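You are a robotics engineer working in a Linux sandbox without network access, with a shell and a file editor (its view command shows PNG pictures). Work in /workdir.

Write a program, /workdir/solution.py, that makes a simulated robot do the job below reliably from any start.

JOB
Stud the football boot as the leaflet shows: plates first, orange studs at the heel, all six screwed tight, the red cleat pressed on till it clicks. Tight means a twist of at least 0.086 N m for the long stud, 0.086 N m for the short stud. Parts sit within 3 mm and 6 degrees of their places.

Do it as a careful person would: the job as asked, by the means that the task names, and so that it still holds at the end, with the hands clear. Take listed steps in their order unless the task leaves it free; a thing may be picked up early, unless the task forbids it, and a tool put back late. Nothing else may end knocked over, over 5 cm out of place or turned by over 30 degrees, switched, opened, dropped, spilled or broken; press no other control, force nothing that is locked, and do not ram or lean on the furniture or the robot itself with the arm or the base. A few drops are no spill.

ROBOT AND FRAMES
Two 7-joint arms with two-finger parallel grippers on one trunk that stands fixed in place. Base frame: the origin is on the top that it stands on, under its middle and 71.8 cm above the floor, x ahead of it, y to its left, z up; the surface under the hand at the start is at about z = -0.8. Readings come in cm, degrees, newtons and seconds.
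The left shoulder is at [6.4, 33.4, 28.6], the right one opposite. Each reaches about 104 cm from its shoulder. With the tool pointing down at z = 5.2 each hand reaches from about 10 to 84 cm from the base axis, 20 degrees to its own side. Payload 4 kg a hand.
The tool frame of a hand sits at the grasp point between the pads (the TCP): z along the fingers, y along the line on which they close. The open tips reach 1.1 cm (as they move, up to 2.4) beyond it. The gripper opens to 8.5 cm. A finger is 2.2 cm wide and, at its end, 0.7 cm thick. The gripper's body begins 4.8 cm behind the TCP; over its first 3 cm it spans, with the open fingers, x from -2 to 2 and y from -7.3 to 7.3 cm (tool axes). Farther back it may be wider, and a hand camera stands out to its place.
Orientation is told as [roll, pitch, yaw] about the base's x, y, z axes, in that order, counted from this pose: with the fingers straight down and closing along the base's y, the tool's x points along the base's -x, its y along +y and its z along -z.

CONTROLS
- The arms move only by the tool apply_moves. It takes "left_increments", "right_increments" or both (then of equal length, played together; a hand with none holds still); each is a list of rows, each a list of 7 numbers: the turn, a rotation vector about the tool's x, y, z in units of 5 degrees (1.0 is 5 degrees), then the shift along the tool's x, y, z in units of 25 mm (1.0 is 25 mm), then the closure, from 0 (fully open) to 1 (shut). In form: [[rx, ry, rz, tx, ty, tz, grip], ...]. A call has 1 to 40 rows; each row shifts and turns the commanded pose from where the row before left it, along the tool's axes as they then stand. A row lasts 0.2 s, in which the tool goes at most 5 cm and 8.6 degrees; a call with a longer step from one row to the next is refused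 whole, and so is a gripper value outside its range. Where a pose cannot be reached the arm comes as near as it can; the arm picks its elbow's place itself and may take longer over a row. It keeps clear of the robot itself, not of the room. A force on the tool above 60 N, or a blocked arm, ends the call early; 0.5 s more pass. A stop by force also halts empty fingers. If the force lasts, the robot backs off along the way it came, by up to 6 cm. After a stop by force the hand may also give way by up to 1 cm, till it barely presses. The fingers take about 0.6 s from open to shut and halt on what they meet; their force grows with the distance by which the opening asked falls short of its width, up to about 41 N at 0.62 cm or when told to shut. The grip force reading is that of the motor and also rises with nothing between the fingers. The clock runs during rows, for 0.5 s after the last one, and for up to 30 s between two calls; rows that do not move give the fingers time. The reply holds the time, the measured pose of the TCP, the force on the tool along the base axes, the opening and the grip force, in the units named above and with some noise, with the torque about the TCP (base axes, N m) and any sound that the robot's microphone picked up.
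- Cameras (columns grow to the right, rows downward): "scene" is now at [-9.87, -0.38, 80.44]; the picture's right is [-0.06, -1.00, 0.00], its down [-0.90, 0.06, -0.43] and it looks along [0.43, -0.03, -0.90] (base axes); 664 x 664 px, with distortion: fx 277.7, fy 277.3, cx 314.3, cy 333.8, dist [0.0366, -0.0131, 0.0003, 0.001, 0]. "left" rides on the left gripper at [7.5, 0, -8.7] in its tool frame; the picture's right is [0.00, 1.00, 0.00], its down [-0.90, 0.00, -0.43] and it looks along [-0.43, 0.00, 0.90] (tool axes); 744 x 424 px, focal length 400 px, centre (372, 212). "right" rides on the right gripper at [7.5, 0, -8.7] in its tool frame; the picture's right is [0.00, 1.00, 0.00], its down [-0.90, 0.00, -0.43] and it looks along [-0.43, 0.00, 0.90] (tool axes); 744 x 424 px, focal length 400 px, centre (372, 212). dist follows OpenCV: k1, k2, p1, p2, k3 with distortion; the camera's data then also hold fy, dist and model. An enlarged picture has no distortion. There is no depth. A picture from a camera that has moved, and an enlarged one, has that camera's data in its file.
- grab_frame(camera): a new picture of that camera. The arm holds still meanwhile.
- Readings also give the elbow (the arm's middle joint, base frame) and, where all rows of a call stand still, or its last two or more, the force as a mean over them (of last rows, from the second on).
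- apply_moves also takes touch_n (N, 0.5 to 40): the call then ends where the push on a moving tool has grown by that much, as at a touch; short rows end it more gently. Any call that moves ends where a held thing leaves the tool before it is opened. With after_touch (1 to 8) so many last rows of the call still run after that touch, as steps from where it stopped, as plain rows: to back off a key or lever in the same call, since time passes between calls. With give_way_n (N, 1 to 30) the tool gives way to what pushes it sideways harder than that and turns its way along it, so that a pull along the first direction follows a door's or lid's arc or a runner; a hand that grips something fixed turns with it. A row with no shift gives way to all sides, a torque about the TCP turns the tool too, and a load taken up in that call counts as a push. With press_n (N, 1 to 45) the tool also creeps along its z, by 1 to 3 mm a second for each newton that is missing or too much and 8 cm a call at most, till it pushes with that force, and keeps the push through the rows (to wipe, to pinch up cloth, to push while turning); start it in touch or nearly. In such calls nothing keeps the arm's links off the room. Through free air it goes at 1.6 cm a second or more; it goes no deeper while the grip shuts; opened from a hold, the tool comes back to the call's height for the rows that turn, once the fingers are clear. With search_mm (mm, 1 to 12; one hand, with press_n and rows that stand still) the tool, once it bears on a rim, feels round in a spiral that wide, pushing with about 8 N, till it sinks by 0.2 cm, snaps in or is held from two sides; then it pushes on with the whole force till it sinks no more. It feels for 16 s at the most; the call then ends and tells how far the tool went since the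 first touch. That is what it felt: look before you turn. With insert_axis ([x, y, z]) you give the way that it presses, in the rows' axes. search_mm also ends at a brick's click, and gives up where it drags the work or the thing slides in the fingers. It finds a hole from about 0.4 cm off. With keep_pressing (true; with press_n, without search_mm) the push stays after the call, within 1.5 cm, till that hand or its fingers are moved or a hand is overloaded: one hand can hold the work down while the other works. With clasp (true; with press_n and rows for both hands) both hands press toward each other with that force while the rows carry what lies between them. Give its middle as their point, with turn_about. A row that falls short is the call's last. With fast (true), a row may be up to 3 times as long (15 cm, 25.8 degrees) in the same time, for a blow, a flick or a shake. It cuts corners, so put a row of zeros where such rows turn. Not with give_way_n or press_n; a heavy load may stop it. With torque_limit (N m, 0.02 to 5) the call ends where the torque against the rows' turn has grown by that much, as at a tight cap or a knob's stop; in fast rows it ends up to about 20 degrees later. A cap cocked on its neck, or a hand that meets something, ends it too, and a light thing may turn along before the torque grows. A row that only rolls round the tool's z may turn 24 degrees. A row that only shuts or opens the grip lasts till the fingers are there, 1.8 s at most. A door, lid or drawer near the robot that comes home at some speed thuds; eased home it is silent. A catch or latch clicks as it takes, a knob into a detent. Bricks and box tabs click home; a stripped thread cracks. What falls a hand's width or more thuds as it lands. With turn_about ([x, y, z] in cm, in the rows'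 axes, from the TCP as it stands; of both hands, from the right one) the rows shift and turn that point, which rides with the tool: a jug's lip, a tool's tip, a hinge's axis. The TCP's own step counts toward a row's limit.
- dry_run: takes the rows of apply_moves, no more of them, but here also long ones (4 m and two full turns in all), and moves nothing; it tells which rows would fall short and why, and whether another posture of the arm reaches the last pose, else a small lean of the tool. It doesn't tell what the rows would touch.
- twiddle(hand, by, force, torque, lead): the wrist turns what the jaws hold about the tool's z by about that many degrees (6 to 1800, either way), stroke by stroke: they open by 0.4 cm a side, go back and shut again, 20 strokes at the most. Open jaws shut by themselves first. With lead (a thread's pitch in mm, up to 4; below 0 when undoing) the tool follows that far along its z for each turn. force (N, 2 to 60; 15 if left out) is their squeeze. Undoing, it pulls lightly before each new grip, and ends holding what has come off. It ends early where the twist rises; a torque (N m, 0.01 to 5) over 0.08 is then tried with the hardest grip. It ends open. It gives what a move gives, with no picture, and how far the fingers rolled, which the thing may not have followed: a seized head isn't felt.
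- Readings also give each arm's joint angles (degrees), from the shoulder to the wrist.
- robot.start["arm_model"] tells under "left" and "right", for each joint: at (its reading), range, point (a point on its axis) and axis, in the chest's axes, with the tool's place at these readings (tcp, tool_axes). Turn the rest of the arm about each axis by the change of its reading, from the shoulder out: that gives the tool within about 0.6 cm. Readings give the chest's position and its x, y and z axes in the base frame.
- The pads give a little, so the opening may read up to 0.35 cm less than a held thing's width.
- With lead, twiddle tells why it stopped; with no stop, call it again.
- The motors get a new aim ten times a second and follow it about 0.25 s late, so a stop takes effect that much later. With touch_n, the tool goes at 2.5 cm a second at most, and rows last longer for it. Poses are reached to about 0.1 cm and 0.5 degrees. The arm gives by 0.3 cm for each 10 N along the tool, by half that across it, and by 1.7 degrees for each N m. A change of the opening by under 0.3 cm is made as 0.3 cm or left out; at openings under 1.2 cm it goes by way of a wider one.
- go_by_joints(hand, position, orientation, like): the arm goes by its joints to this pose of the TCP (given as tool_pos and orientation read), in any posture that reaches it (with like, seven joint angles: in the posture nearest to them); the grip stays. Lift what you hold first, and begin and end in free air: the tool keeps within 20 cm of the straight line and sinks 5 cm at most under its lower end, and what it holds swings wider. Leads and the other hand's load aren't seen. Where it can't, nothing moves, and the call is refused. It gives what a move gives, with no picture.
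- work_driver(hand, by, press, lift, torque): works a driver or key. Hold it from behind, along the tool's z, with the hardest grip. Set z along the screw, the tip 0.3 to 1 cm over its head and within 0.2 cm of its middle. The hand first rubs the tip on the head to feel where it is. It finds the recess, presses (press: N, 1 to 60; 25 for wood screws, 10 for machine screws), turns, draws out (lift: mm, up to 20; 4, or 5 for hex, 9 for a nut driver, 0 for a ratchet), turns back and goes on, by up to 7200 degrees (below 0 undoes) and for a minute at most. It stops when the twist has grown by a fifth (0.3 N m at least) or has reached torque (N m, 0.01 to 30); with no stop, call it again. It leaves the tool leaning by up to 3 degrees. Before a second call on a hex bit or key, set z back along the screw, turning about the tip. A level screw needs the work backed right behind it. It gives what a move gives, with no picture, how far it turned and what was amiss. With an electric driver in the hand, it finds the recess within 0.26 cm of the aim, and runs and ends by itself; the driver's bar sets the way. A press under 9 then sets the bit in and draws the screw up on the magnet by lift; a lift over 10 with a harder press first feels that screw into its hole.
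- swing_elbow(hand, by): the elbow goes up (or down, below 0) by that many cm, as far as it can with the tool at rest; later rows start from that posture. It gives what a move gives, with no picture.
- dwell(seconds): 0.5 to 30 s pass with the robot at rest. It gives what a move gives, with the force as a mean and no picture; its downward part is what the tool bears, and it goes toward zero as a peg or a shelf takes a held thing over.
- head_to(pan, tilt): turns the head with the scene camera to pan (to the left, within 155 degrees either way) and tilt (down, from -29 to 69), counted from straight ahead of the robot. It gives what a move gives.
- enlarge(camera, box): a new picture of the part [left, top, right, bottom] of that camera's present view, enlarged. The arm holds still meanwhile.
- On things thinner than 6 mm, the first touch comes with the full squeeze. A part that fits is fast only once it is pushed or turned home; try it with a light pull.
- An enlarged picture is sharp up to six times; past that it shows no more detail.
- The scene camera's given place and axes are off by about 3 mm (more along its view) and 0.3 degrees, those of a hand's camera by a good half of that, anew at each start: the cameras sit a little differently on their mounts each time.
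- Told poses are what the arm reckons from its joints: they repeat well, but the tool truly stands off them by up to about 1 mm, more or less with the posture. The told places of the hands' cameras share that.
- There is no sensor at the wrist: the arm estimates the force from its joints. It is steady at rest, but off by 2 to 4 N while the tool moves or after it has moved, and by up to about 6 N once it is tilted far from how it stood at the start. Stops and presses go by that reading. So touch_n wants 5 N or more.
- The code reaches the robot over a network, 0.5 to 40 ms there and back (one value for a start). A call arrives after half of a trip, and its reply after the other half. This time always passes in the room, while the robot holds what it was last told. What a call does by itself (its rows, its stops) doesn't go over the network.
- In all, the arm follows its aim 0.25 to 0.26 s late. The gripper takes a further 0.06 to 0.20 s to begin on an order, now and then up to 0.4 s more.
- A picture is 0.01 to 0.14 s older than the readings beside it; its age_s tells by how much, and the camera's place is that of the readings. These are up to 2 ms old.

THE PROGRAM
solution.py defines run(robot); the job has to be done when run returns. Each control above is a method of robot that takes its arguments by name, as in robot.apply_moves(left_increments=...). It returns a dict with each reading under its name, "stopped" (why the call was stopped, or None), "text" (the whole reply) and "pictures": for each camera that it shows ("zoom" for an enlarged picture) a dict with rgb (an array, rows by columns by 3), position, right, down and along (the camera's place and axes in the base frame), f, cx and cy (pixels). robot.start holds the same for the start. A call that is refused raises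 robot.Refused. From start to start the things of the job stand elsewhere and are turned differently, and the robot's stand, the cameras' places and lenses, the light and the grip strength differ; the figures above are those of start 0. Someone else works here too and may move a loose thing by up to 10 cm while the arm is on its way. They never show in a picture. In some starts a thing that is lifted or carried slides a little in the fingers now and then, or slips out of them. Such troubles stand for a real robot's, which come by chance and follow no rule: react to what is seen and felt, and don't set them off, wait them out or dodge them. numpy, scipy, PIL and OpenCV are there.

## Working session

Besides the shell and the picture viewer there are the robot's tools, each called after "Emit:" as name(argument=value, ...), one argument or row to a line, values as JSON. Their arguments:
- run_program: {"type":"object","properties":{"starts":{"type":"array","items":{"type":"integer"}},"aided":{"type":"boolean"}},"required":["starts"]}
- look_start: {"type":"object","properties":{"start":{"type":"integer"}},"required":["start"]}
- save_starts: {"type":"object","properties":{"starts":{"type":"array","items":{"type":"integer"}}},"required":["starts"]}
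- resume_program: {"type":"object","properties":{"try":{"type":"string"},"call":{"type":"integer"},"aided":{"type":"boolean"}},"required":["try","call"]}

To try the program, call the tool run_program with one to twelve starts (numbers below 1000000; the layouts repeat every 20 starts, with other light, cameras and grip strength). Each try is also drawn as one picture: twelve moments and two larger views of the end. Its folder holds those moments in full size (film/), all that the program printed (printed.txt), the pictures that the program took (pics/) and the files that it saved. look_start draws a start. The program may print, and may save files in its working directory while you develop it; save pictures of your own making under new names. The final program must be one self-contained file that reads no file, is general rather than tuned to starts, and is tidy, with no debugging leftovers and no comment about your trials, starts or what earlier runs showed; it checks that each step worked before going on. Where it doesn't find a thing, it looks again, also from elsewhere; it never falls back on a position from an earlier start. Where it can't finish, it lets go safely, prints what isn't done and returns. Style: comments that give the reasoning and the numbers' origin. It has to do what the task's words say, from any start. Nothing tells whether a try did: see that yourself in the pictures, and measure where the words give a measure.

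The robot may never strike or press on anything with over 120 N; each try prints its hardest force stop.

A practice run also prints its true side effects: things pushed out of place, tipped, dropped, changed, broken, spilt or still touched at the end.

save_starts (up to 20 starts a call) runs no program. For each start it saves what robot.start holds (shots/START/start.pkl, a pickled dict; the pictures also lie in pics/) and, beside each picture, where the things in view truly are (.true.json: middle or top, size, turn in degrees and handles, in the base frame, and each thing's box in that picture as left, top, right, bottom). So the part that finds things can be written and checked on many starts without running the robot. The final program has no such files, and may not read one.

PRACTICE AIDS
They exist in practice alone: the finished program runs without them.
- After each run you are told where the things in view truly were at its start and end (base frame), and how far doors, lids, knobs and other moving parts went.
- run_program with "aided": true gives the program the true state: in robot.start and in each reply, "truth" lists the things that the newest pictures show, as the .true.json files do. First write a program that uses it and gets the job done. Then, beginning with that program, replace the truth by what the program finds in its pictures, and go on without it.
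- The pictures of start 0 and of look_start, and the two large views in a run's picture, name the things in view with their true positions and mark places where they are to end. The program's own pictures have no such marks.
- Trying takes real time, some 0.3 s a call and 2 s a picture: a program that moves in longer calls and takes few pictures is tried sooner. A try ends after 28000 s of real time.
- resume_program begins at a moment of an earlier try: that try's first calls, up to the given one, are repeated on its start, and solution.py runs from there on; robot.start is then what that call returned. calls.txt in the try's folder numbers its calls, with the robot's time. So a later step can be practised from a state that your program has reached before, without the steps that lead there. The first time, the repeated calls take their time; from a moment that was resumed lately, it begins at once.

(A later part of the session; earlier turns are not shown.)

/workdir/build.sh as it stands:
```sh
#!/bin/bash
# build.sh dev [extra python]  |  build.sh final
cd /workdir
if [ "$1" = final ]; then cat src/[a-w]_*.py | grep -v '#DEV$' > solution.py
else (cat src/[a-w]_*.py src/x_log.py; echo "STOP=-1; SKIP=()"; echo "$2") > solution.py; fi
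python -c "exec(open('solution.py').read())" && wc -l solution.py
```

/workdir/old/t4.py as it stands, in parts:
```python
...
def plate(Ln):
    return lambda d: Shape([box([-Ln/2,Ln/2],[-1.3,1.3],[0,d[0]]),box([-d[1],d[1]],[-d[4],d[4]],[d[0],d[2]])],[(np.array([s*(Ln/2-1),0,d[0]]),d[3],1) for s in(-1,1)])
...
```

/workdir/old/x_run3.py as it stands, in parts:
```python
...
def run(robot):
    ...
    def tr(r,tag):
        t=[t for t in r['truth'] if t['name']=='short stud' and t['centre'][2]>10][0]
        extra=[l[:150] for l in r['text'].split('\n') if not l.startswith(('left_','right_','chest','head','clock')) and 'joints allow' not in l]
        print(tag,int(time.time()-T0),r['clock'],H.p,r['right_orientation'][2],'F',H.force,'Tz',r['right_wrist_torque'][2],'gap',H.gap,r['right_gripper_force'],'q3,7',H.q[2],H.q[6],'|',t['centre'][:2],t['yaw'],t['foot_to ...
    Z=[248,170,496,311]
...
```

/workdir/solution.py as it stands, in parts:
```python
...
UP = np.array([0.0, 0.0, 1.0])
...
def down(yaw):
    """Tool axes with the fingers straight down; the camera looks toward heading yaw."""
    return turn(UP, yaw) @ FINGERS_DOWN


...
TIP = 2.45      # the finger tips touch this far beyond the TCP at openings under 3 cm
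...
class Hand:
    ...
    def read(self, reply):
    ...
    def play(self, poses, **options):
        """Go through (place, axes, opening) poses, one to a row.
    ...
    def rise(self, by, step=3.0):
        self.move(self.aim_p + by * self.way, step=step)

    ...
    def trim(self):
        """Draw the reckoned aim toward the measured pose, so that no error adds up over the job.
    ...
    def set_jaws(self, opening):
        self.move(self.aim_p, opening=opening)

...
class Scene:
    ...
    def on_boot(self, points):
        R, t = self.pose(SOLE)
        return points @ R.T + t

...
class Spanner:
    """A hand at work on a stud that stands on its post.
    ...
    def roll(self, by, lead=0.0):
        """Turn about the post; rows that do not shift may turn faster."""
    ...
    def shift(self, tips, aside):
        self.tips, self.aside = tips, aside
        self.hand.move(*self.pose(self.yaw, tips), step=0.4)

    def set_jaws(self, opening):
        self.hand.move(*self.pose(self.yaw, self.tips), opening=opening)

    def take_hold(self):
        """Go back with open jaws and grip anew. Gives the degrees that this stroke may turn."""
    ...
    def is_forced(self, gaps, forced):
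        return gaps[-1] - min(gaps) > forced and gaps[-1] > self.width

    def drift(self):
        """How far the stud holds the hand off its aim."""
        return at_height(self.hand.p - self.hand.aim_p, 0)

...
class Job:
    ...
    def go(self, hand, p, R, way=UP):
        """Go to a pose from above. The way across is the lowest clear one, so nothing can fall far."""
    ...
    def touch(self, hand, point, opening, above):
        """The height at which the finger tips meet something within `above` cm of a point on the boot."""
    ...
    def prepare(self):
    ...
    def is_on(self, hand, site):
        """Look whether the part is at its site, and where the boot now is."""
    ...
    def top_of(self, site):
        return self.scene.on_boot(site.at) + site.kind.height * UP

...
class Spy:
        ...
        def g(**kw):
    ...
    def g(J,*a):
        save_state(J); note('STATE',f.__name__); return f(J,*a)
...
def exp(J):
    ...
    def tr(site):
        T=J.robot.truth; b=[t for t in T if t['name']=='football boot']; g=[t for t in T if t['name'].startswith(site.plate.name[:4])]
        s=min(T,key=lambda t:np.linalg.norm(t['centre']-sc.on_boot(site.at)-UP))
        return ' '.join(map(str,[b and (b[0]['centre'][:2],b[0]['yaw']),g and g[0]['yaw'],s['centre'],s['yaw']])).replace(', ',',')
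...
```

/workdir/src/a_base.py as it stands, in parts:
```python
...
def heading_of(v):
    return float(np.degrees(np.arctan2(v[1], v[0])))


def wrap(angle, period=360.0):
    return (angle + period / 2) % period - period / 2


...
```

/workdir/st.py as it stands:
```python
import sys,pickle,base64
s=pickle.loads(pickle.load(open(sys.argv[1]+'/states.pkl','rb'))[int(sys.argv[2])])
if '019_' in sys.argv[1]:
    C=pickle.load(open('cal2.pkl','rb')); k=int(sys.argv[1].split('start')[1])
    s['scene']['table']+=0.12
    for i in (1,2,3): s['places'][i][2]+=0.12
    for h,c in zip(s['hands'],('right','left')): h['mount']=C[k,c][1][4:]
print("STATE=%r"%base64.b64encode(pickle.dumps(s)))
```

```bash
cd /workdir && cat runs/035_start301/printed.txt | cut -c1-220; head -12 runs/035_start301/trace.txt | cut -c1-200; cat > ex.py <<'E'
def tr(J,site):
    T=J.robot.truth; b=[t for t in T if t['name']=='football boot']; g=[t for t in T if t['name'].startswith(site.plate.name[:4])]
    s=min(T,key=lambda t:np.linalg.norm(t['centre']-J.scene.on_boot(site.at)-UP))
    return ' '.join(map(str,[b and (b[0]['centre'][:2],b[0]['yaw']),g and g[0]['yaw'],s['centre'],s['yaw']])).replace(', ',',')
def strokes(J,k,n,look=True,sign=1,sq=26):
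    sc=J.scene; r=J.hands[0]; site=sc.sites[k]
    if look: J.is_on(r,site)
    print('site',k,tr(J,site))
    r.set_jaws(Spanner.LOOSE); S=Spanner(r,sc,site); S.yaw=S.beside; S.swing=24.3*sign; S.shut=S.width-0.45-(sq-19)*0.015
    s=min(J.robot.truth,key=lambda t:np.linalg.norm(t['centre']-S.post-UP))
    if not look: S.post[:2]=np.array(s['centre'][:2])+[0.07,-0.03]
    J.go(r,S.post+(TIP+3)*UP,down(S.yaw))
    for i in range(n):
        span=S.take_hold(); g=[r.gap]; t=[]
        for _ in range(4):
            S.roll(-span/4); g.append(r.gap); t.append(J.robot.last['right_wrist_torque'][2])
            if S.is_forced(g,0.065): break
        d=S.drift(); f=r.force; q=r.squeeze; S.post=S.post+0.7*d; S.set_jaws(S.LOOSE)
        print(' ',g,q,d[:2],f,np.array(t)-J.robot.last['right_wrist_torque'][2],tr(J,site))
    r.rise(3)
E
cat > e13.py <<'E'
def exp(J):
    J.prepare(); sc=J.scene; r,l=J.hands
    J.is_on(r,sc.sites[9])
    J.touch(l,J.top_of(sc.sites[5]),0.0,above=1.2)
    l.play([(l.aim_p,l.aim_R,0.0)]*10,press_n=30,keep_pressing=True); print(l.force,l.p)
    J.park=lambda but=None:None
    strokes(J,9,2,False)
    l.aim_p=l.p; l.rise(3); print('left up')
    strokes(J,9,3,False)
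    strokes(J,8,2,False)
    print('undo'); strokes(J,8,3,False,-1)
    print('redo'); strokes(J,8,5,False)
Job.run=exp
E
./build.sh dev "$(python st.py runs/034_start301 1457)
$(cat ex.py e13.py)"; python -c "import ast;ast.parse(open('solution.py').read())"
```

```text
before ([23.4, 1.1], -88.0) [-121.0, -58.0, 114.0, 20.0]
[-5.   4.  21.6] [25.12  9.7  19.59]
26 [1.8, 1.8, 1.8] True 0.1 [-1.5 -1.1  0.4] [-5.   4.  21.6]  ([23.5, 0.7], -88.0) [-120.0, -57.0, 116.0, -1.0]
26 [1.67, 1.67, 1.64] True 0.1 [-1.1  0.1  0.1] [-5.   4.  21.6]  ([23.6, 0.6], -88.0) [-120.0, -56.0, 116.0, -21.0]
26 [1.8, 1.8, 1.8, 1.8] True 0.1 [-1.  -1.4  0.8] [-5.   4.  21.6]  ([23.6, 0.4], -88.0) [-120.0, -56.0, 117.0, -57.0]
41 [1.8, 1.76, 1.76] True 0.0 [-0.8 -0.8  0.8] [-5.   4.  21.6]  ([23.7, 0.1], -88.0) [-120.0, -56.0, 117.0, -80.0]
41 [1.67, 1.67, 1.67] True 0.0 [-0.3 -0.5  0.6] [-5.   4.  21.6]  ([23.8, -0.1], -88.0) [-119.0, -56.0, 117.0, -109.0]
41 [1.8, 1.8, 1.8] True 0.0 [-1.5  0.   0.7] [-5.   4.  21.6]  ([23.9, -0.3], -88.0) [-119.0, -56.0, 117.0, -134.0]
26 [1.44, 1.37, 1.37, 1.37, 1.37] False 0.3 [-1.   1.1  4. ] [-5.   4.  21.6]  ([23.9, -0.3], -88.0) [-119.0, -55.0, 133.0, -133.0]
y", line 2228, in run
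    Job(robot).run()
  File "solution.py", line 2311, in exp
    g,w=S.stroke(1 if i else 0.065); print(sq,g,w,r.squeeze,r.force,l.force,end=' '); tr('')
  File "solution.py", line 1695, in stroke
    span = self.take_hold()
  File "solution.py", line 1679, in take_hold
    raise Trouble(f"the {self.site.name} is not between the fingers")
<run_path>.Trouble: the first short stud on the green plate is not between the fingers

clock 2585.4 real 251 cpu 3
1458 2484.5 apply r 3  [26.53,-7.41,25.18] [-0.1,0.1,-176.2] F [-0.9,-0.9,0.3] T -0.12 g 2.32 0.1 q [39,7,-14,110,2,63,-49] short [25.8,-7.6,16.0] y20.0 t0 
1459 2485.8 apply r 4  [27.43,-6.48,25.17] [0.0,0.1,-176.2] F [-0.7,-1.1,1.5] T -0.05 g 2.32 0.0 q [39,9,-14,108,2,63,-50] short [25.8,-7.6,16.0] y20.0 t0 
1460 2487.2 apply r 2  [27.43,-6.48,25.17] [0.0,0.1,-176.2] F [-0.7,-1.2,1.5] T -0.04 g 8.48 0.0 q [39,9,-14,108,2,63,-50] short [25.8,-7.6,16.0] y20.0 t0 
1461 enlarge right check short stud
1462 2489.8 apply r 9  [27.39,-6.5,48.02] [-0.1,0.1,-176.2] F [-0.5,0.1,0.6] T -0.33 g 8.48 0.0 q [39,6,-14,69,2,106,-49] short [25.8,-7.6,16.0] y20.0 t0 
1463 2494.3 apply r 20  [35.72,-62.71,47.94] [0.1,0.2,135.3] F [-1.7,0.3,-1.0] T -0.25 g 8.48 0.2 q [-31,17,23,55,-7,109,6] short [25.8,-7.6,16.0] y20.0 t0 
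1464 2498.7 apply l 19  [24.95,9.92,33.17] [0.2,-0.2,-178.0] F [-0.8,1.5,0.8] T 0.05 g 0.0 25.1 q [33,-1,-17,103,0,78,-52] long  [25.0,10.0,16.2] y-30.0 t0 
1465 2500.2 apply l 5  [25.01,9.92,22.89] [0.2,-0.2,-178.0] F [-1.2,0.7,0.0] T -0.12 g 0.0 25.0 q [34,5,-18,117,2,58,-54] long  [25.0,10.0,16.2] y-30.0 t0 
1466 2501.1 apply l 2  [25.01,9.92,22.91] [0.2,-0.2,-178.0] F [-1.4,0.8,-0.2] T -0.12 g 0.0 24.8 q [34,5,-18,117,2,58,-54] long  [25.0,10.0,16.2] y-30.0 t0 
1467 2502.1 apply l 2  [25.0,9.91,20.94] [0.2,-0.2,-178.0] F [-2.1,2.1,1.8] T -0.04 g 0.0 24.3 q [34,7,-18,120,2,54,-55] long  [25.0,10.0,16.2] y-30.0 t0 
1468 2508.9 apply l 40 {'touch_n': 5} [24.98,9.89,19.62] [0.1,-0.2,-178.0] F [-2.3,0.4,1.8] T -0.02 g 0.0 24.9 q [34,8,-18,121,3,51,-56] long  [25.0,10.0,16.2] y-30.0 t0 ['touch']
1469 2510.4 apply l 26 {'touch_n': 5} [25.0,9.87,19.62] [0.1,-0.2,-178.0] F [-1.7,-0.7,1.6] T 0.03 g 0.0 24.2 q [34,8,-18,121,3,51,-56] long  [25.0,10.0,16.2] y-30.0 t0 ['touch']
2328 solution.py
```

Emit:
resume_program(
  try="034_start301",
  call=1457,
  aided=true,
)

```text
start 301: the program ran to its end; ended at 2664 s after 135 calls; force stops 0; side effects: none; picture: runs/037_start301/film.png
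truly, at the start (base frame, cm): football boot middle [23.5, 3.1, 7.9], turned -85.0 degrees; black stud plate middle [26.3, 21.7, 2.4], turned -88.0 degrees; blue stud plate middle [31.1, 29.9, 2.4], turned -88.0 degrees; green stud plate middle [21.1, 29.5, 2.4], turned -88.0 degrees; long stud middle [27.6, -34.8, 0.9], turned -16.0 degrees; long stud middle [34.1, -14.6, 1.7], turned -85.0 degrees; short stud middle [23.0, -18.9, 1.4], turned -18.0 degrees; short stud middle [38.5, -31.7, 0.7], turned 170.0 degrees; short stud middle [25.4, -13.6, 1.4], turned 153.0 degrees; short stud middle [28.6, -21.1, 1.4], turned -85.0 degrees; centre cleat middle [33.5, -23.3, 1.5], turned -170.0 degrees; football boot leaflet middle [51.6, -24.3, 13.1], turned -88.0 degrees; right insole middle [58.7, 20.3, 0.5], turned 11.0 degrees; left insole middle [58.1, 21.1, 0.1], turned 13.0 degrees; boot stud board middle [28.6, -21.1, 0.3], turned -85.0 degrees; yellow toothbrush middle [50.7, 29.9, 0.6], turned 20.0 degrees
truly, at the end (base frame, cm): football boot middle [23.0, -2.5, 7.9], turned -89.0 degrees; black stud plate middle [22.8, 6.2, 15.4], turned -89.0 degrees; blue stud plate middle [23.0, -5.8, 15.4], turned -89.0 degrees; green stud plate middle [23.2, -11.2, 15.4], turned -91.0 degrees; long stud middle [24.8, 6.4, 16.2], turned -28.0 degrees; long stud middle [20.9, 6.3, 16.2], turned -122.0 degrees; short stud middle [25.7, -5.6, 16.0], turned -57.0 degrees; short stud middle [25.3, -11.2, 16.0], turned -99.0 degrees; short stud middle [21.1, -11.3, 16.0], turned 46.0 degrees; short stud middle [20.3, -5.7, 16.0], turned -120.0 degrees; centre cleat middle [23.0, -1.3, 15.7], turned 176.0 degrees; sticker middle [34.0, 7.0, -0.1], turned -76.0 degrees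; boot stud board middle [28.6, -22.4, 0.3], turned -87.0 degrees; stud plate board middle [26.2, 25.7, 0.9], turned -88.0 degrees; football boot leaflet middle [51.6, -24.3, 13.1], turned -88.0 degrees; right desk drawer middle [6.2, -21.4, -9.6], slid to 0.0 (shut 0.0, open 26.0)
truly, parts that move: lamp head turns from 0 (shut) to 30 (open) degrees: 0.1 at the start, 0.1 to 0.1 on the way, 0.1 at the end; lamp switch turns from 0 (shut) to 60 (open) degrees: 60 at the start, 60 to 60 on the way, 60 at the end; right desk drawer slides from 0 (shut) to 260 (open) mm: 0 at the start, 0 to 0 on the way, 0 at the end
[-6.   1.7 29.4] [25.07  9.7  19.54]
site 9 ([23.4,1.1],-88.0) -86.0 [25.8,-7.6,16.0] 20.0
  [1.8, 1.8, 1.8, 1.8, 1.8] 19.8 [ 0.12 -0.42] [ 2.2 -9.4  1.6] [0.14 0.12 0.14 0.05] ([23.6,0.6],-88.0) -88.0 [26.0,-8.1,16.0] -26.0
  [1.76, 1.76, 1.76, 1.76, 1.67] 16.6 [-0.   -0.39] [ 0.2 -7.6  3.1] [0.01 0.08 0.01 0.06] ([23.7,0.3],-88.0) -88.0 [26.1,-8.4,16.0] -89.0
left up
site 9 ([23.7,0.3],-88.0) -88.0 [26.1,-8.4,16.0] -88.0
  [1.67, 1.73, 1.76] 19.5 [-0.02 -0.14] [ 1.3 -3.9  0.6] [0.05 0.06] ([23.7,0.2],-88.0) -88.0 [26.1,-8.6,16.0] -98.0
  [1.76, 1.64, 1.76] 20.3 [-0.02 -0.2 ] [ 1.8 -5.3  0. ] [-0.15  0.05] ([23.8,0.0],-88.0) -89.0 [26.1,-8.8,16.0] -99.0
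  [1.76, 1.67, 1.76] 19.7 [ 0.02 -0.33] [ 1.8 -6.2  1.6] [0.07 0.14] ([23.8,-0.3],-89.0) -89.0 [26.1,-9.0,16.0] -99.0
site 8 ([23.8,-0.3],-89.0) -89.0 [21.9,-9.1,16.0] 116.0
  [1.8, 1.76, 1.67, 1.76] 22.6 [-0.07 -0.29] [-0.2 -9.1  2.4] [-0.05 -0.04  0.07] ([23.6,-0.6],-89.0) -90.0 [21.6,-9.4,16.0] 113.0
  [1.8, 1.76, 1.67, 1.73, 1.73] 22.2 [-0.2  -0.41] [-5.7 -9.2  1.8] [-0.23 -0.23 -0.03  0.08] ([23.4,-0.8],-90.0) -91.0 [21.3,-9.6,16.0] 95.0
undo
site 8 ([23.4,-0.9],-90.0) -90.0 [21.4,-9.7,16.0] 96.0
  [1.73, 1.73, 1.8] 21.9 [ 0.01 -0.08] [-2.  -2.8  0.5] [-0.12 -0.11] ([23.4,-1.0],-90.0) -90.0 [21.3,-9.8,16.0] 96.0
  [1.73, 1.73, 1.8] 20.8 [-0.01 -0.2 ] [-2.3 -5.9  0. ] [-0.19 -0.12] ([23.4,-1.1],-90.0) -90.0 [21.3,-10.0,16.0] 99.0
  [1.73, 1.67, 1.76] 20.5 [-0.13 -0.23] [-2.  -3.2  0.4] [-0.1  -0.08] ([23.3,-1.3],-90.0) -90.0 [21.3,-10.2,16.0] 100.0
redo
site 8 ([23.3,-1.3],-90.0) -90.0 [21.3,-10.2,16.0] 100.0
  [1.73, 1.76, 1.8] 22.1 [ 0.04 -0.19] [ 1.1 -4.4  0.8] [0.17 0.1 ] ([23.2,-1.6],-90.0) -90.0 [21.1,-10.4,16.0] 97.0
  [1.67, 1.76] 19.5 [ 0.11 -0.13] [-0.2 -4.9  0.2] [0.15] ([23.1,-1.8],-90.0) -90.0 [21.1,-10.6,16.0] 95.0
  [1.67, 1.76] 20.6 [ 0.11 -0.18] [-0.6 -8.1 -0.1] [0.15] ([23.1,-1.9],-89.0) -90.0 [20.5,-5.2,16.0] -121.0
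  [1.67, 1.73, 1.8] 20.6 [ 0.01 -0.39] [ -1.4 -10.4  -0.1] [0.03 0.17] ([22.9,-2.3],-90.0) -89.0 [22.9,-5.5,15.4] -90.0
  [1.67, 1.64, 1.67, 1.67, 1.67] 17.9 [-0.1  -0.58] [ -5.7 -15.    2.2] [-0.08  0.03 -0.05  0.04] ([23.0,-2.5],-89.0) -91.0 [20.3,-5.7,16.0] -120.0
clock 2664.2 real 382 cpu 1
```

```bash
cd /workdir && cat > e14.py <<'E'
def longs(J,h,k,span,sq=26,stop=True):
    sc=J.scene; site=sc.sites[k]
    h.set_jaws(Spanner.LOOSE); S=Spanner(h,sc,site); S.shut=S.width-0.45-(sq-19)*0.015
    s=min(J.robot.truth,key=lambda t:np.linalg.norm(t['centre']-S.post-UP))
    S.post[:2]=np.array(s['centre'][:2])+J.off
    S.yaw=S.middle+span/2
    if h.p[2]>24: J.go(h,S.post+(TIP+3)*UP,down(S.middle))
    S.yaw=S.middle+wrap(heading_of(-h.aim_R[:,0])-S.middle); S.roll(S.middle+span/2-S.yaw)
    S.shift(0.86,0); h.trim(); S.set_jaws(S.shut); g=[h.gap]; t=[]
    n=round(abs(span)/11.3)
    for _ in range(n):
        S.roll(-span/n); g.append(h.gap); t.append(J.robot.last[h.name+'_wrist_torque'][2])
        if stop and S.is_forced(g,0.065): break
    d=S.drift(); f=h.force; q=h.squeeze; S.set_jaws(S.LOOSE)
    print(' ',''.join(str(int(round((x-1.6)/0.033))) for x in g),q,d[:2],f,np.array(t)-J.robot.last[h.name+'_wrist_torque'][2],tr(J,site))
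    h.rise(2.14)
def exp(J):
    J.prepare(); sc=J.scene; r,l=J.hands
    J.is_on(l,sc.sites[5]); print(tr(J,sc.sites[5]))
    post=sc.on_boot(sc.sites[5].at); s=min(J.robot.truth,key=lambda t:np.linalg.norm(t['centre']-post-UP)); J.off=post[:2]-s['centre'][:2]
    longs(J,l,5,90)
    J.park=lambda but=None:None
    r.set_jaws(0.0)
    J.touch(r,J.top_of(sc.sites[9]),0.0,above=1.2)
    r.play([(r.aim_p,r.aim_R,0.0)]*10,press_n=30,keep_pressing=True); print('press',r.force,r.p)
    for i in range(3): longs(J,l,5,120)
    r.aim_p=r.p; r.rise(3); print('up')
    longs(J,l,5,90)
Job.run=exp
E
grep -n "def down" -A4 src/a_base.py
./build.sh dev "$(python st.py runs/034_start301 1457)
$(cat ex.py e14.py)"; python -c "import ast;ast.parse(open('solution.py').read())"
```

```text
54:def down(yaw):
55-    """Tool axes with the fingers straight down; the camera looks toward heading yaw."""
56-    return turn(UP, yaw) @ FINGERS_DOWN
57-
58-
2344 solution.py
```

Emit:
resume_program(
  try="034_start301",
  call=1457,
  aided=true,
)

```text
start 301: the program ran to its end; ended at 2534 s after 27 calls; force stops 0; side effects: none; picture: runs/038_start301/film.png
truly, at the start (base frame, cm): football boot middle [23.5, 3.1, 7.9], turned -85.0 degrees; black stud plate middle [26.3, 21.7, 2.4], turned -88.0 degrees; blue stud plate middle [31.1, 29.9, 2.4], turned -88.0 degrees; green stud plate middle [21.1, 29.5, 2.4], turned -88.0 degrees; long stud middle [27.6, -34.8, 0.9], turned -16.0 degrees; long stud middle [34.1, -14.6, 1.7], turned -85.0 degrees; short stud middle [23.0, -18.9, 1.4], turned -18.0 degrees; short stud middle [38.5, -31.7, 0.7], turned 170.0 degrees; short stud middle [25.4, -13.6, 1.4], turned 153.0 degrees; short stud middle [28.6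, -21.1, 1.4], turned -85.0 degrees; centre cleat middle [33.5, -23.3, 1.5], turned -170.0 degrees; football boot leaflet middle [51.6, -24.3, 13.1], turned -88.0 degrees; right insole middle [58.7, 20.3, 0.5], turned 11.0 degrees; left insole middle [58.1, 21.1, 0.1], turned 13.0 degrees; boot stud board middle [28.6, -21.1, 0.3], turned -85.0 degrees; yellow toothbrush middle [50.7, 29.9, 0.6], turned 20.0 degrees
truly, at the end (base frame, cm): football boot middle [23.5, 1.5, 7.9], turned -87.0 degrees; black stud plate middle [23.0, 10.2, 15.4], turned -88.0 degrees; blue stud plate middle [23.6, -1.8, 15.4], turned -87.0 degrees; green stud plate middle [24.0, -7.3, 15.4], turned -86.0 degrees; long stud middle [25.0, 10.4, 16.2], turned -44.0 degrees; long stud middle [21.1, 10.2, 16.2], turned -122.0 degrees; short stud middle [26.3, -1.6, 16.0], turned -57.0 degrees; short stud middle [26.0, -7.2, 16.0], turned 21.0 degrees; short stud middle [21.8, -7.4, 16.0], turned 115.0 degrees; short stud middle [20.9, -1.8, 16.0], turned -121.0 degrees; centre cleat middle [23.4, 2.7, 15.6], turned 177.0 degrees; sticker middle [34.0, 7.0, -0.1], turned -76.0 degrees; boot stud board middle [28.6, -20.7, 0.3], turned -86.0 degrees; stud plate board middle [26.2, 25.7, 0.9], turned -88.0 degrees; football boot leaflet middle [51.6, -24.3, 13.1], turned -88.0 degrees; black tin lid middle [15.7, 41.0, 1.5], turned -105.0 degrees
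truly, parts that move: lamp head turns from 0 (shut) to 30 (open) degrees: 0.1 at the start, 0.1 to 0.1 on the way, 0.1 at the end; lamp switch turns from 0 (shut) to 60 (open) degrees: 60 at the start, 60 to 60 on the way, 60 at the end
([23.4,1.1],-88.0) -88.0 [25.0,10.0,16.2] -30.0
  2246 19.9 [-0.03  0.36] [-0.1  9.1  0.2] [0.26 0.3  0.17] ([23.5,1.5],-87.0) -88.0 [25.0,10.4,16.2] -45.0
press [-4.7 -2.8 32.7] [25.89 -7.36 19.15]
  stopped = self.call(self.robot.apply_moves, **{self.name + "_increments": rows}, **options)
  File "solution.py", line 500, in call
    reply = control(**arguments)
  File "solution.py", line 2245, in g
    try: r=f(**kw)
Refused: row 1 steps farther than a row can; nothing moved

clock 2533.9 real 69 cpu 1
```

```bash
cd /workdir && sed -i 's/S.middle); S.roll(S.middle+span/S.middle); S.shift(3,0); S.roll(S.middle+span/' e14.py && ./build.sh dev "$(python st.py runs/034_start301 1457)
$(cat ex.py e14.py)"; grep -c "S.shift(3,0)" solution.py
```

```text
2344 solution.py
1
```

Emit:
resume_program(
  try="034_start301",
  call=1457,
  aided=true,
)

```text
start 301: the program ran to its end; ended at 2596 s after 79 calls; force stops 1, the hardest at 60 N; side effects: none; picture: runs/039_start301/film.png
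truly, at the start (base frame, cm): football boot middle [23.5, 3.1, 7.9], turned -85.0 degrees; black stud plate middle [26.3, 21.7, 2.4], turned -88.0 degrees; blue stud plate middle [31.1, 29.9, 2.4], turned -88.0 degrees; green stud plate middle [21.1, 29.5, 2.4], turned -88.0 degrees; long stud middle [27.6, -34.8, 0.9], turned -16.0 degrees; long stud middle [34.1, -14.6, 1.7], turned -85.0 degrees; short stud middle [23.0, -18.9, 1.4], turned -18.0 degrees; short stud middle [38.5, -31.7, 0.7], turned 170.0 degrees; short stud middle [25.4, -13.6, 1.4], turned 153.0 degrees; short stud middle [28.6, -21.1, 1.4], turned -85.0 degrees; centre cleat middle [33.5, -23.3, 1.5], turned -170.0 degrees; football boot leaflet middle [51.6, -24.3, 13.1], turned -88.0 degrees; right insole middle [58.7, 20.3, 0.5], turned 11.0 degrees; left insole middle [58.1, 21.1, 0.1], turned 13.0 degrees; boot stud board middle [28.6, -21.1, 0.3], turned -85.0 degrees; yellow toothbrush middle [50.7, 29.9, 0.6], turned 20.0 degrees
truly, at the end (base frame, cm): football boot middle [24.0, 3.4, 7.9], turned -86.0 degrees; black stud plate middle [23.4, 12.3, 15.4], turned -86.0 degrees; blue stud plate middle [24.2, 0.3, 15.4], turned -86.0 degrees; green stud plate middle [24.6, -5.3, 15.4], turned -86.0 degrees; long stud middle [25.4, 12.3, 16.2], turned 164.0 degrees; long stud middle [21.5, 12.1, 16.2], turned -120.0 degrees; short stud middle [26.8, 0.4, 16.0], turned -55.0 degrees; short stud middle [26.6, -5.2, 16.0], turned 22.0 degrees; short stud middle [22.4, -5.5, 16.0], turned 118.0 degrees; short stud middle [21.5, 0.0, 16.0], turned -119.0 degrees; centre cleat middle [23.9, 4.6, 15.7], turned 178.0 degrees; sticker middle [34.0, 7.0, -0.1], turned -76.0 degrees;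 stud plate board middle [26.2, 25.7, 0.9], turned -88.0 degrees; boot stud board middle [28.6, -20.7, 0.3], turned -86.0 degrees; football boot leaflet middle [51.6, -24.3, 13.1], turned -88.0 degrees; black tin lid middle [15.7, 41.0, 1.5], turned -105.0 degrees
truly, parts that move: lamp head turns from 0 (shut) to 30 (open) degrees: 0.1 at the start, 0.1 to 0.1 on the way, 0.1 at the end; lamp switch turns from 0 (shut) to 60 (open) degrees: 60 at the start, 60 to 60 on the way, 60 at the end; right desk drawer slides from 0 (shut) to 260 (open) mm: 0 at the start, 0 to 0 on the way, 0 at the end
([23.4,1.1],-88.0) -88.0 [25.0,10.0,16.2] -30.0
  2225 19.5 [-0.04  0.31] [ 0.3  5.  -0.2] [0.2  0.19 0.24] ([23.5,1.5],-87.0) -87.0 [25.0,10.3,16.2] -48.0
press [-6.  -4.9 48.2] [25.93 -7.35 19.11]
  455522122112 18.7 [0.02 0.52] [ 1.8 11.8  0.8] [ 0.21  0.04  0.05 -0.1   0.01  0.08  0.09 -0.12  0.1  -0.13 -0.02] ([23.7,2.5],-86.0) -86.0 [25.1,11.4,16.2] -177.0
  66525 19.7 [0.04 0.27] [ 0.9  6.5 -0.7] [0.02 0.07 0.17 0.12] ([23.8,2.8],-86.0) -86.0 [25.2,11.7,16.2] -180.0
  566446 20.4 [0.13 0.37] [1.1 8.4 2.1] [0.21 0.28 0.09 0.33 0.1 ] ([23.9,3.2],-87.0) -87.0 [25.3,12.1,16.2] 175.0
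up
  65225 19.8 [0.08 0.26] [-0.1  5.4  1. ] [-0.09  0.15  0.11  0.08] ([24.0,3.4],-86.0) -86.0 [25.4,12.3,16.2] 164.0
clock 2595.6 real 221 cpu 1
```

```bash
cd /workdir && cat > e15.py <<'E'
def exp(J):
    J.prepare()
    for k in (9,8,7,6,5,4):
        strokes(J,k,1,True,-1,22)
Job.run=exp
E
./build.sh dev "$(python st.py runs/034_start301 1457)
$(cat ex.py e15.py | sed 's/span=S.take_hold();/span=np.sign(S.swing)*48 if S.take_hold() else 0;/; s/S.yaw=S.beside; S.swing/S.yaw=S.beside; S.middle=S.beside-135+40; S.swing/')"; tail -24 solution.py | cut -c1-200
```

```text
2320 solution.py
    T=J.robot.truth; b=[t for t in T if t['name']=='football boot']; g=[t for t in T if t['name'].startswith(site.plate.name[:4])]
    s=min(T,key=lambda t:np.linalg.norm(t['centre']-J.scene.on_boot(site.at)-UP))
    return ' '.join(map(str,[b and (b[0]['centre'][:2],b[0]['yaw']),g and g[0]['yaw'],s['centre'],s['yaw']])).replace(', ',',')
def strokes(J,k,n,look=True,sign=1,sq=26):
    sc=J.scene; r=J.hands[0]; site=sc.sites[k]
    if look: J.is_on(r,site)
    print('site',k,tr(J,site))
    r.set_jaws(Spanner.LOOSE); S=Spanner(r,sc,site); S.yaw=S.beside; S.middle=S.beside-135+40; S.swing=24.3*sign; S.shut=S.width-0.45-(sq-19)*0.015
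    s=min(J.robot.truth,key=lambda t:np.linalg.norm(t['centre']-S.post-UP))
    if not look: S.post[:2]=np.array(s['centre'][:2])+[0.07,-0.03]
    J.go(r,S.post+(TIP+3)*UP,down(S.yaw))
    for i in range(n):
        span=np.sign(S.swing)*48 if S.take_hold() else 0; g=[r.gap]; t=[]
        for _ in range(4):
            S.roll(-span/4); g.append(r.gap); t.append(J.robot.last['right_wrist_torque'][2])
            if S.is_forced(g,0.065): break
        d=S.drift(); f=r.force; q=r.squeeze; S.post=S.post+0.7*d; S.set_jaws(S.LOOSE)
        print(' ',g,q,d[:2],f,np.array(t)-J.robot.last['right_wrist_torque'][2],tr(J,site))
    r.rise(3)
def exp(J):
    J.prepare()
    for k in (9,8,7,6,5,4):
        strokes(J,k,1,True,-1,22)
Job.run=exp
```

Emit:
resume_program(
  try="034_start301",
  call=1457,
  aided=true,
)

```text
start 301: the program ran to its end; ended at 2607 s after 97 calls; force stops 0; side effects: none; picture: runs/040_start301/film.png
truly, at the start (base frame, cm): football boot middle [23.5, 3.1, 7.9], turned -85.0 degrees; black stud plate middle [26.3, 21.7, 2.4], turned -88.0 degrees; blue stud plate middle [31.1, 29.9, 2.4], turned -88.0 degrees; green stud plate middle [21.1, 29.5, 2.4], turned -88.0 degrees; long stud middle [27.6, -34.8, 0.9], turned -16.0 degrees; long stud middle [34.1, -14.6, 1.7], turned -85.0 degrees; short stud middle [23.0, -18.9, 1.4], turned -18.0 degrees; short stud middle [38.5, -31.7, 0.7], turned 170.0 degrees; short stud middle [25.4, -13.6, 1.4], turned 153.0 degrees; short stud middle [28.6, -21.1, 1.4], turned -85.0 degrees; centre cleat middle [33.5, -23.3, 1.5], turned -170.0 degrees; football boot leaflet middle [51.6, -24.3, 13.1], turned -88.0 degrees; right insole middle [58.7, 20.3, 0.5], turned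 11.0 degrees; left insole middle [58.1, 21.1, 0.1], turned 13.0 degrees; boot stud board middle [28.6, -21.1, 0.3], turned -85.0 degrees; yellow toothbrush middle [50.7, 29.9, 0.6], turned 20.0 degrees
truly, at the end (base frame, cm): football boot middle [23.5, 0.6, 7.9], turned -87.0 degrees; black stud plate middle [23.0, 9.3, 15.4], turned -87.0 degrees; blue stud plate middle [23.6, -2.7, 15.4], turned -87.0 degrees; green stud plate middle [23.9, -8.2, 15.4], turned -86.0 degrees; long stud middle [25.0, 9.5, 16.3], turned 21.0 degrees; long stud middle [21.1, 9.3, 16.3], turned -79.0 degrees; short stud middle [26.3, -2.5, 16.0], turned -54.0 degrees; short stud middle [25.9, -8.1, 16.0], turned 27.0 degrees; short stud middle [21.8, -8.3, 16.0], turned 116.0 degrees; short stud middle [20.9, -2.7, 16.0], turned -120.0 degrees; centre cleat middle [23.4, 1.8, 15.7], turned 177.0 degrees; sticker middle [34.0, 7.0, -0.1], turned -76.0 degrees; stud plate board middle [26.2, 25.7, 0.9], turned -88.0 degrees; lamp head middle [62.1, 48.9, 34.2], turned to 0.1 degrees (shut 0.0, open 30.0); lamp switch middle [67.0, 51.4, 41.5], turned to 60.0 degrees (shut 0.0, open 60.0); boot stud board middle [28.6, -20.7, 0.3], turned -86.0 degrees
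truly, parts that move: lamp head turns from 0 (shut) to 30 (open) degrees: 0.1 at the start, 0.1 to 0.1 on the way, 0.1 at the end; lamp switch turns from 0 (shut) to 60 (open) degrees: 60 at the start, 60 to 60 on the way, 60 at the end; right desk drawer slides from 0 (shut) to 260 (open) mm: 0 at the start, 0 to 0 on the way, 0 at the end
site 9 ([23.4,1.1],-88.0) -86.0 [25.8,-7.6,16.0] 20.0
  [1.8, 1.73, 1.67, 1.76] 20.9 [-0.07 -0.27] [-1.  -4.5  0. ] [-0.02 -0.27 -0.16] ([23.5,0.8],-88.0) -86.0 [25.9,-7.9,16.0] 27.0
site 8 ([23.5,0.8],-88.0) -86.0 [21.7,-8.0,16.0] 114.0
  [1.8, 1.76, 1.67, 1.76] 20.3 [-0.11 -0.24] [-2.4 -5.9  0.1] [-0.03 -0.12 -0.11] ([23.4,0.5],-88.0) -86.0 [21.7,-8.4,16.0] 116.0
site 7 ([23.4,0.5],-88.0) -88.0 [26.2,-2.6,16.0] -58.0
  [1.76, 1.8, 1.73, 1.67, 1.76] 21.0 [ 0.08 -0.04] [ 0.2 -3.2  1.6] [ 0.08  0.1  -0.06  0.  ] ([23.5,0.4],-87.0) -87.0 [26.4,-2.7,16.0] -54.0
site 6 ([23.5,0.4],-87.0) -87.0 [21.0,-2.9,16.0] -121.0
  [1.76, 1.67, 1.76] 21.4 [-0.03 -0.01] [-0.9 -0.6 -0.1] [-0.01 -0.15] ([23.5,0.4],-87.0) -87.0 [20.9,-3.0,16.0] -120.0
site 5 ([23.5,0.4],-87.0) -87.0 [25.0,9.2,16.2] -29.0
  [1.67, 1.67, 1.67, 1.67, 1.67] 19.8 [0.   0.12] [0.  2.5 2.7] [-0.04  0.07  0.06  0.07] ([23.5,0.5],-87.0) -87.0 [25.1,9.4,16.3] 21.0
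site 4 ([23.5,0.5],-87.0) -87.0 [21.2,9.2,16.2] -122.0
  [1.73, 1.76, 1.76, 1.76, 1.76] 21.2 [-0.06  0.16] [-3.   4.6 -0.2] [-0.12 -0.06  0.05  0.  ] ([23.5,0.6],-87.0) -87.0 [21.1,9.3,16.3] -79.0
clock 2606.9 real 182 cpu 3
```

```bash
cd /workdir && cat > t63.py <<'E'
import re,glob,sys,numpy as np,collections
G=collections.defaultdict(list)
for r in sorted(sum((glob.glob('runs/%s_*'%a) for a in sys.argv[1:]),[])):
    T={int(l.split()[0]):l for l in open(r+'/trace.txt')}
    S=[l for l in open(r+'/notes.txt') if ' stroke ' in l or ' SITE ' in l]+['0 SITE ']; last=None; k=0
    tq=lambda n: float(re.search(r' T (\S+)',T[n])[1])
    yw=lambda n: float(re.search(r' y(\S+)',T[n])[1])
    for a in S:
        if ' SITE ' in a:
            if last:
                m=re.search(r'stroke (\d+) \[(.*?)\] (\S+) \[(.*?)\]',last); g=eval('['+m[2]+']'); n=int(last.split()[0])
                if g[-1]-min(g)>0.065:
                    G[name].append([tq(n-2)-tq(n+1),tq(n-1)-tq(n+1),tq(n)-tq(n+1),float(m[3]),(yw(n-2)-yw(n-1)+180)%360-180,(yw(n-1)-yw(n)+180)%360-180,(yw(n)-yw(n+1)+180)%360-180])
            last=None; name='long' if 'long' in a else 'blue' if 'blue' in a else 'green'; continue
        last=a
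for k,v in G.items(): print(k,len(v),np.round(np.mean(v,0),3),np.round(np.std(v,0),3))
E
python t63.py 028 034; grep "stroke\|SITE" runs/034_start301/notes.txt | awk '/SITE/{k++} k==5||k==6' | cut -c1-330; cat runs/008_start0/printed.txt | cut -c1-200 | tail -70
```

```text
long 42 [ 0.057  0.105  0.163 25.929  7.286  4.429  0.048] [0.111 0.097 0.09  2.64  2.986 2.392 0.213]
blue 42 [ 0.102  0.168  0.153 27.433  7.786  4.048  0.048] [0.11  0.1   0.075 3.246 1.871 2.257 0.213]
green 26 [ 0.056  0.14   0.135 26.481  5.846  4.808  0.154] [0.096 0.107 0.078 2.773 3.738 1.776 0.361]
256 498s SITE first long stud on the black plate
304 581s stroke 270 [1.8, 1.8] 18.1 [-0.04 0.05 -0.02] [-4.1 2.5 -0.8] long [20.9, 11.8, 16.7] y-20.0 t0
309 596s stroke 540 [1.8, 1.8] 20.0 [-0.02 -0.03 -0.04] [-0.3 1.6 -0.2] long [20.9, 11.8, 16.6] y70.0 t0
314 611s stroke 810 [1.8, 1.8] 20.6 [ 0. -0.02 -0.01] [-0.9 0.2 0. ] long [20.9, 11.8, 16.5] y160.0 t0
319 626s stroke 1080 [1.8, 1.8] 20.7 [-0.02 0.05 -0.04] [-0.8 2.2 0.1] long [20.9, 11.8, 16.5] y-109.0 t0
324 640s stroke 1350 [1.8, 1.8] 20.7 [-0.04 0. 0.02] [-1.1 -1.2 -0.1] long [20.9, 11.8, 16.4] y-18.0 t0
329 654s stroke 1620 [1.8, 1.8] 24.6 [-0.01 -0.01 -0.02] [-0.4 0.5 0. ] long [20.9, 11.8, 16.4] y72.0 t0
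334 669s stroke 1890 [1.8, 1.8] 24.9 [-0.03 0.02 0.01] [-1.5 -0.3 -0.4] long [20.9, 11.8, 16.3] y161.0 t0
362 700s stroke 2160 [1.8, 1.8, 1.8, 1.8, 1.8, 1.8, 1.8, 1.8, 1.8, 1.8, 1.8, 1.8, 1.8, 1.8, 1.8, 1.8, 1.8, 1.8, 1.8, 1.8, 1.8, 1.8, 1.8, 1.8, 1.8] 24.5 [-0.03 -0.04 0.01] [0.8 1. 1.1] long [20.9, 11.8, 16.2] y-106.0 t0
370 713s stroke 2205 [1.8, 1.76, 1.67, 1.67, 1.76] 22.8 [-0.01 0.08 0.03] [-0.3 2.9 1.1] long [20.9, 11.8, 16.2] y-122.0 t0
385 739s SITE second long stud on the black plate
433 823s stroke 270 [1.8, 1.67] 17.0 [ 0. -0.04 -0.07] [-1.8 -0.1 -0.1] long [24.8, 12.2, 16.7] y88.0 t0
461 854s stroke 540 [1.67, 1.67, 1.67, 1.67, 1.64, 1.64, 1.64, 1.64, 1.64, 1.67, 1.67, 1.67, 1.67, 1.67, 1.67, 1.67, 1.67, 1.67, 1.67, 1.67, 1.67, 1.67, 1.67, 1.67, 1.67] 17.4 [-0.01 0.01 -0.07] [-1.6 0.8 0.1] long [24.8, 12.2, 16.6] y-180.0 t0
466 870s stroke 810 [1.64, 1.67] 20.6 [ 0.01 0.01 -0.05] [-1. 0.2 0.7] long [24.8, 12.2, 16.6] y-90.0 t0
471 886s stroke 1080 [1.64, 1.67] 20.7 [ 0.02 -0.01 -0.08] [-0.5 -0.6 -0.1] long [24.8, 12.2, 16.5] y0.0 t0
476 901s stroke 1350 [1.64, 1.67] 20.5 [ 0.02 0. -0.03] [0.1 0. 0.7] long [24.8, 12.2, 16.4] y90.0 t0
481 915s stroke 1620 [1.67, 1.67] 20.7 [ 0.01 0.03 -0.05] [-1.3 -0.1 -1.5] long [24.8, 12.2, 16.4] y-180.0 t0
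486 929s stroke 1890 [1.64, 1.67] 20.9 [ 0.01 0.04 -0.05] [-0.6 -0.3 0.5] long [24.8, 12.2, 16.3] y-90.0 t0
514 960s stroke 2160 [1.67, 1.67, 1.64, 1.64, 1.64, 1.64, 1.67, 1.67, 1.67, 1.67, 1.67, 1.67, 1.64, 1.64, 1.64, 1.64, 1.64, 1.64, 1.64, 1.64, 1.64, 1.64, 1.64, 1.64, 1.64] 27.2 [ 0.01 0.02 -0.02] [-1.7 -0.6 0. ] long [24.8, 12.2, 16.2] y0.0 t0
521 971s stroke 2194 [1.64, 1.67, 1.67, 1.73] 27.7 [0. 0.12 0.04] [ 1. 3.9 -0.2] long [24.8, 12.3, 16.2] y-29.0 t0
first 10 70.6 [26.11 -8.57 17.69] 106.8 F [-0.6 -3.9  3.6] Tz 0.0 gap 1.81 40.7 q3,7 17.4 -118.1 | [26.2, -8.6] -72.0 15.0 []
up 13 72.2 [26.12 -8.45 18.04] 106.7 F [-0.6 -0.9 -1.1] Tz 0.04 gap 2.56 0.1 q3,7 17.4 -118.7 | [26.2, -8.6] -73.0 15.0 []
r8 19 78.7 [26.13 -8.47 17.99] -12.9 F [ 0.7  1.1 -0.7] Tz -0.1 gap 2.56 0.1 q3,7 -23.8 109.5 | [26.2, -8.6] -73.0 15.0 []
r11 25 83.6 [26.13 -8.42 18.06] 106.8 F [-0.3  1.3  0.7] Tz -0.06 gap 2.56 0.1 q3,7 16.7 -118.7 | [26.2, -8.6] -73.0 15.0 []
r14 28 87.9 [26.15 -8.44 18.05] -13.0 F [-0.2  1.   0. ] Tz -0.03 gap 2.6 0.0 q3,7 -72.5 80.3 | [26.2, -8.6] -73.0 15.0 []
r14 31 90.2 [26.14 -8.41 17.97] -133.1 F [-1.6  1.9 -1.8] Tz 0.05 gap 2.56 0.1 q3,7 -30.6 -13.9 | [26.2, -8.6] -73.0 15.0 []
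scan 34 93.1 [26.29 -8.51 18.4 ] -133.1 F [-0.2  0.2  3.5] Tz -0.01 gap 1.4 40.7 q3,7 -30.7 -13.3 | [26.2, -8.6] -69.0 15.0 []
scan 40 96.8 [26.2  -8.56 18.38] -133.1 F [ 0.7 -1.1  1.3] Tz 0.02 gap 1.44 32.9 q3,7 -30.7 -13.9 | [26.2, -8.6] -68.0 15.0 []
scan 45 99.8 [26.24 -8.51 18.48] -133.1 F [1.8 0.  1.6] Tz 0.1 gap 1.36 25.7 q3,7 -30.7 -13.6 | [26.1, -8.7] -70.0 15.0 []
scan 48 102.1 [26.26 -8.5  18.58] -133.3 F [2.4 0.4 2.6] Tz -0.05 gap 1.27 23.7 q3,7 -30.7 -13.7 | [26.1, -8.7] -72.0 15.0 []
scan 51 104.5 [26.18 -8.54 18.66] -133.0 F [2.  0.  0.4] Tz -0.06 gap 1.2 18.1 q3,7 -30.8 -13.5 | [26.1, -8.7] -72.0 15.0 []
scan 55 107.8 [26.14 -8.4  18.93] -133.1 F [-0.2  2.4  2.5] Tz -0.11 gap 0.8 0.0 q3,7 -30.9 -13.2 | [26.1, -8.7] -74.0 15.0 []
scan 59 110.8 [26.19 -8.48 18.88] -133.2 F [ 2.   0.2 -0.1] Tz -0.01 gap 0.84 1.1 q3,7 -30.8 -13.4 | [26.1, -8.7] -74.0 15.0 []
down 61 112.5 [26.12 -8.45 18.43] -133.2 F [ 1.6  1.3 -1.4] Tz -0.07 gap 2.65 0.0 q3,7 -30.7 -13.3 | [26.1, -8.7] -74.0 15.0 []
{'by': 720, 'force': 15} 65 114.6 [26.2  -8.61 18.96] -133.1 F [ 1.8  2.5 -0.8] Tz 0.05 gap 0.0 30.7 q3,7 -30.8 -12.5 | [26.0, -8.7] -76.0 15.0 ['fingers rolled: 0.0', 'strokes: 0', 'stopped: the grip
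{'by': 720, 'force': 15, 'lead': 0.8} 69 116.7 [26.21 -8.6  18.96] -133.1 F [ 1.9  2.4 -0.8] Tz 0.03 gap 0.0 30.2 q3,7 -30.8 -12.5 | [26.0, -8.7] -76.0 15.0 ['fingers rolled: 0.0', 'strokes: 0', 'stop
{'by': 1500, 'force': 15, 'lead': 0.8, 'torque': 0.15} 73 118.7 [26.21 -8.6  18.96] -133.1 F [ 1.9  2.5 -1. ] Tz 0.03 gap 0.0 30.7 q3,7 -30.8 -12.5 | [26.0, -8.7] -76.0 15.0 ['fingers rolled: 0.0', 's
{'by': 90, 'force': 15, 'lead': 0.8, 'torque': 0.15} 76 120.8 [26.21 -8.6  18.96] -133.1 F [ 1.7  2.5 -1. ] Tz 0.04 gap 0.0 29.9 q3,7 -30.8 -12.5 | [26.0, -8.7] -76.0 15.0 ['fingers rolled: 0.0', 'str
{'by': 90, 'force': 15, 'lead': 0.8, 'torque': 0.3} 80 122.8 [26.21 -8.6  18.96] -133.1 F [ 1.8  2.5 -1. ] Tz 0.03 gap 0.0 30.8 q3,7 -30.8 -12.5 | [26.0, -8.7] -76.0 15.0 ['fingers rolled: 0.0', 'stro
{'by': 90, 'force': 15, 'lead': 0.8, 'torque': 0.5} 84 124.8 [26.21 -8.6  18.96] -133.1 F [ 1.8  2.4 -0.9] Tz 0.05 gap 0.0 30.3 q3,7 -30.8 -12.5 | [26.0, -8.7] -76.0 15.0 ['fingers rolled: 0.0', 'stro
{'by': 90, 'force': 15, 'lead': 0.8, 'torque': 1.0} 87 126.9 [26.21 -8.6  18.96] -133.1 F [ 1.9  2.4 -0.9] Tz 0.03 gap 0.0 30.1 q3,7 -30.8 -12.5 | [26.0, -8.7] -76.0 15.0 ['fingers rolled: 0.0', 'stro
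```

```bash
cd /workdir && cat > e16.py <<'E'
def rel(J,site):
    T=J.robot.truth; b=[t for t in T if t['name']=='football boot']
    s=min(T,key=lambda t:np.linalg.norm(t['centre']-J.scene.on_boot(site.at)-UP))
    return s['yaw']-b[0]['yaw']
def series(J,k,squeezes,centre):
    sc=J.scene; h=J.hands[0]; site=sc.sites[k]
    J.is_on(h,site); print('site',k,tr(J,site)); y0=rel(J,site)
    h.set_jaws(Spanner.LOOSE); S=Spanner(h,sc,site); S.yaw=S.beside
    J.go(h,S.post+(TIP+3)*UP,down(S.yaw))
    for sq in squeezes:
        sign=np.sign(sq); S.middle=S.beside+centre+24*sign-135; S.swing=24.3*sign; S.shut=S.width-0.45-(abs(sq)-19)*0.02 if abs(sq)<40 else 0
        S.take_hold(); g=[h.gap]; t=[]; a=[]; qs=[]
        for _ in range(8):
            S.roll(-6*sign); g.append(h.gap); t.append(J.robot.last['right_wrist_torque'][2]); a.append(int(wrap(y0-rel(J,site)))); qs.append(h.squeeze)
        d=S.drift(); S.post=S.post+0.7*d; S.set_jaws(S.LOOSE)
        print(' ',''.join(str(int(round((x-1.6)/0.033))) for x in g),round(np.mean(qs)),np.round(100*(np.array(t)-J.robot.last['right_wrist_torque'][2])).astype(int),a)
    print(tr(J,site)); h.rise(3)
def exp(J):
    J.prepare()
    series(J,5,[19,19,26,26,26,33,41,41,-26,-41],-90)
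    series(J,7,[19,26,26,33,41,41,41],0)
Job.run=exp
E
./build.sh dev "$(python st.py runs/034_start301 1457)
$(cat ex.py e16.py)"
```

```text
2337 solution.py
```

Emit:
resume_program(
  try="034_start301",
  call=1457,
  aided=true,
)

```text
start 301: the program ran to its end; ended at 2527 s after 40 calls; force stops 0; side effects: none; picture: runs/041_start301/film.png
truly, at the start (base frame, cm): football boot middle [23.5, 3.1, 7.9], turned -85.0 degrees; black stud plate middle [26.3, 21.7, 2.4], turned -88.0 degrees; blue stud plate middle [31.1, 29.9, 2.4], turned -88.0 degrees; green stud plate middle [21.1, 29.5, 2.4], turned -88.0 degrees; long stud middle [27.6, -34.8, 0.9], turned -16.0 degrees; long stud middle [34.1, -14.6, 1.7], turned -85.0 degrees; short stud middle [23.0, -18.9, 1.4], turned -18.0 degrees; short stud middle [38.5, -31.7, 0.7], turned 170.0 degrees; short stud middle [25.4, -13.6, 1.4], turned 153.0 degrees; short stud middle [28.6, -21.1, 1.4], turned -85.0 degrees; centre cleat middle [33.5, -23.3, 1.5], turned -170.0 degrees; football boot leaflet middle [51.6, -24.3, 13.1], turned -88.0 degrees; right insole middle [58.7, 20.3, 0.5], turned 11.0 degrees; left insole middle [58.1, 21.1, 0.1], turned 13.0 degrees; boot stud board middle [28.6, -21.1, 0.3], turned -85.0 degrees; yellow toothbrush middle [50.7, 29.9, 0.6], turned 20.0 degrees
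truly, at the end (base frame, cm): football boot middle [23.3, 2.7, 7.9], turned -84.0 degrees; black stud plate middle [22.4, 11.3, 15.4], turned -84.0 degrees; blue stud plate middle [23.6, -0.5, 15.4], turned -85.0 degrees; green stud plate middle [24.3, -6.1, 15.4], turned -83.0 degrees; long stud middle [24.4, 11.6, 16.2], turned -57.0 degrees; long stud middle [20.5, 11.2, 16.2], turned -119.0 degrees; short stud middle [26.3, -0.3, 16.0], turned -54.0 degrees; short stud middle [26.3, -5.9, 16.0], turned 24.0 degrees; short stud middle [22.1, -6.3, 16.0], turned 118.0 degrees; short stud middle [21.0, -0.8, 16.0], turned -117.0 degrees; centre cleat middle [23.2, 3.8, 15.7], turned -179.0 degrees; sticker middle [34.0, 7.0, -0.1], turned -76.0 degrees; stud plate board middle [26.2, 25.7, 0.9], turned -88.0 degrees; lamp head middle [62.1, 48.9, 34.2], turned to 0.1 degrees (shut 0.0, open 30.0); lamp switch middle [67.0, 51.4, 41.5], turned to 60.0 degrees (shut 0.0, open 60.0); boot stud board middle [28.6, -20.7, 0.3], turned -86.0 degrees
truly, parts that move: lamp head turns from 0 (shut) to 30 (open) degrees: 0.1 at the start, 0.1 to 0.1 on the way, 0.1 at the end; lamp switch turns from 0 (shut) to 60 (open) degrees: 60 at the start, 60 to 60 on the way, 60 at the end
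site 5 ([23.4,1.1],-88.0) -88.0 [25.0,10.0,16.2] -30.0
  556666542 21 [ 5  7  7 10 13  8  6  9] [4, 7, 12, 13, 14, 15, 15, 14]
  224455665 21 [-11   0   2   0  -5   3   6   0] [15, 19, 24, 26, 28, 28, 28, 28]
.py", line 2335, in exp
    series(J,5,[19,19,26,26,26,33,41,41,-26,-41],-90)
  File "solution.py", line 2329, in series
    S.roll(-6*sign); g.append(h.gap); t.append(J.robot.last['right_wrist_torque'][2]); a.append(int(wrap(y0-rel(J,site)))); qs.append(h.squeeze)
  File "solution.py", line 1653, in roll
    raise Trouble(f"turning the {self.site.name} was stopped")
<run_path>.Trouble: turning the second long stud on the black plate was stopped

clock 2527.4 real 96 cpu 1
```

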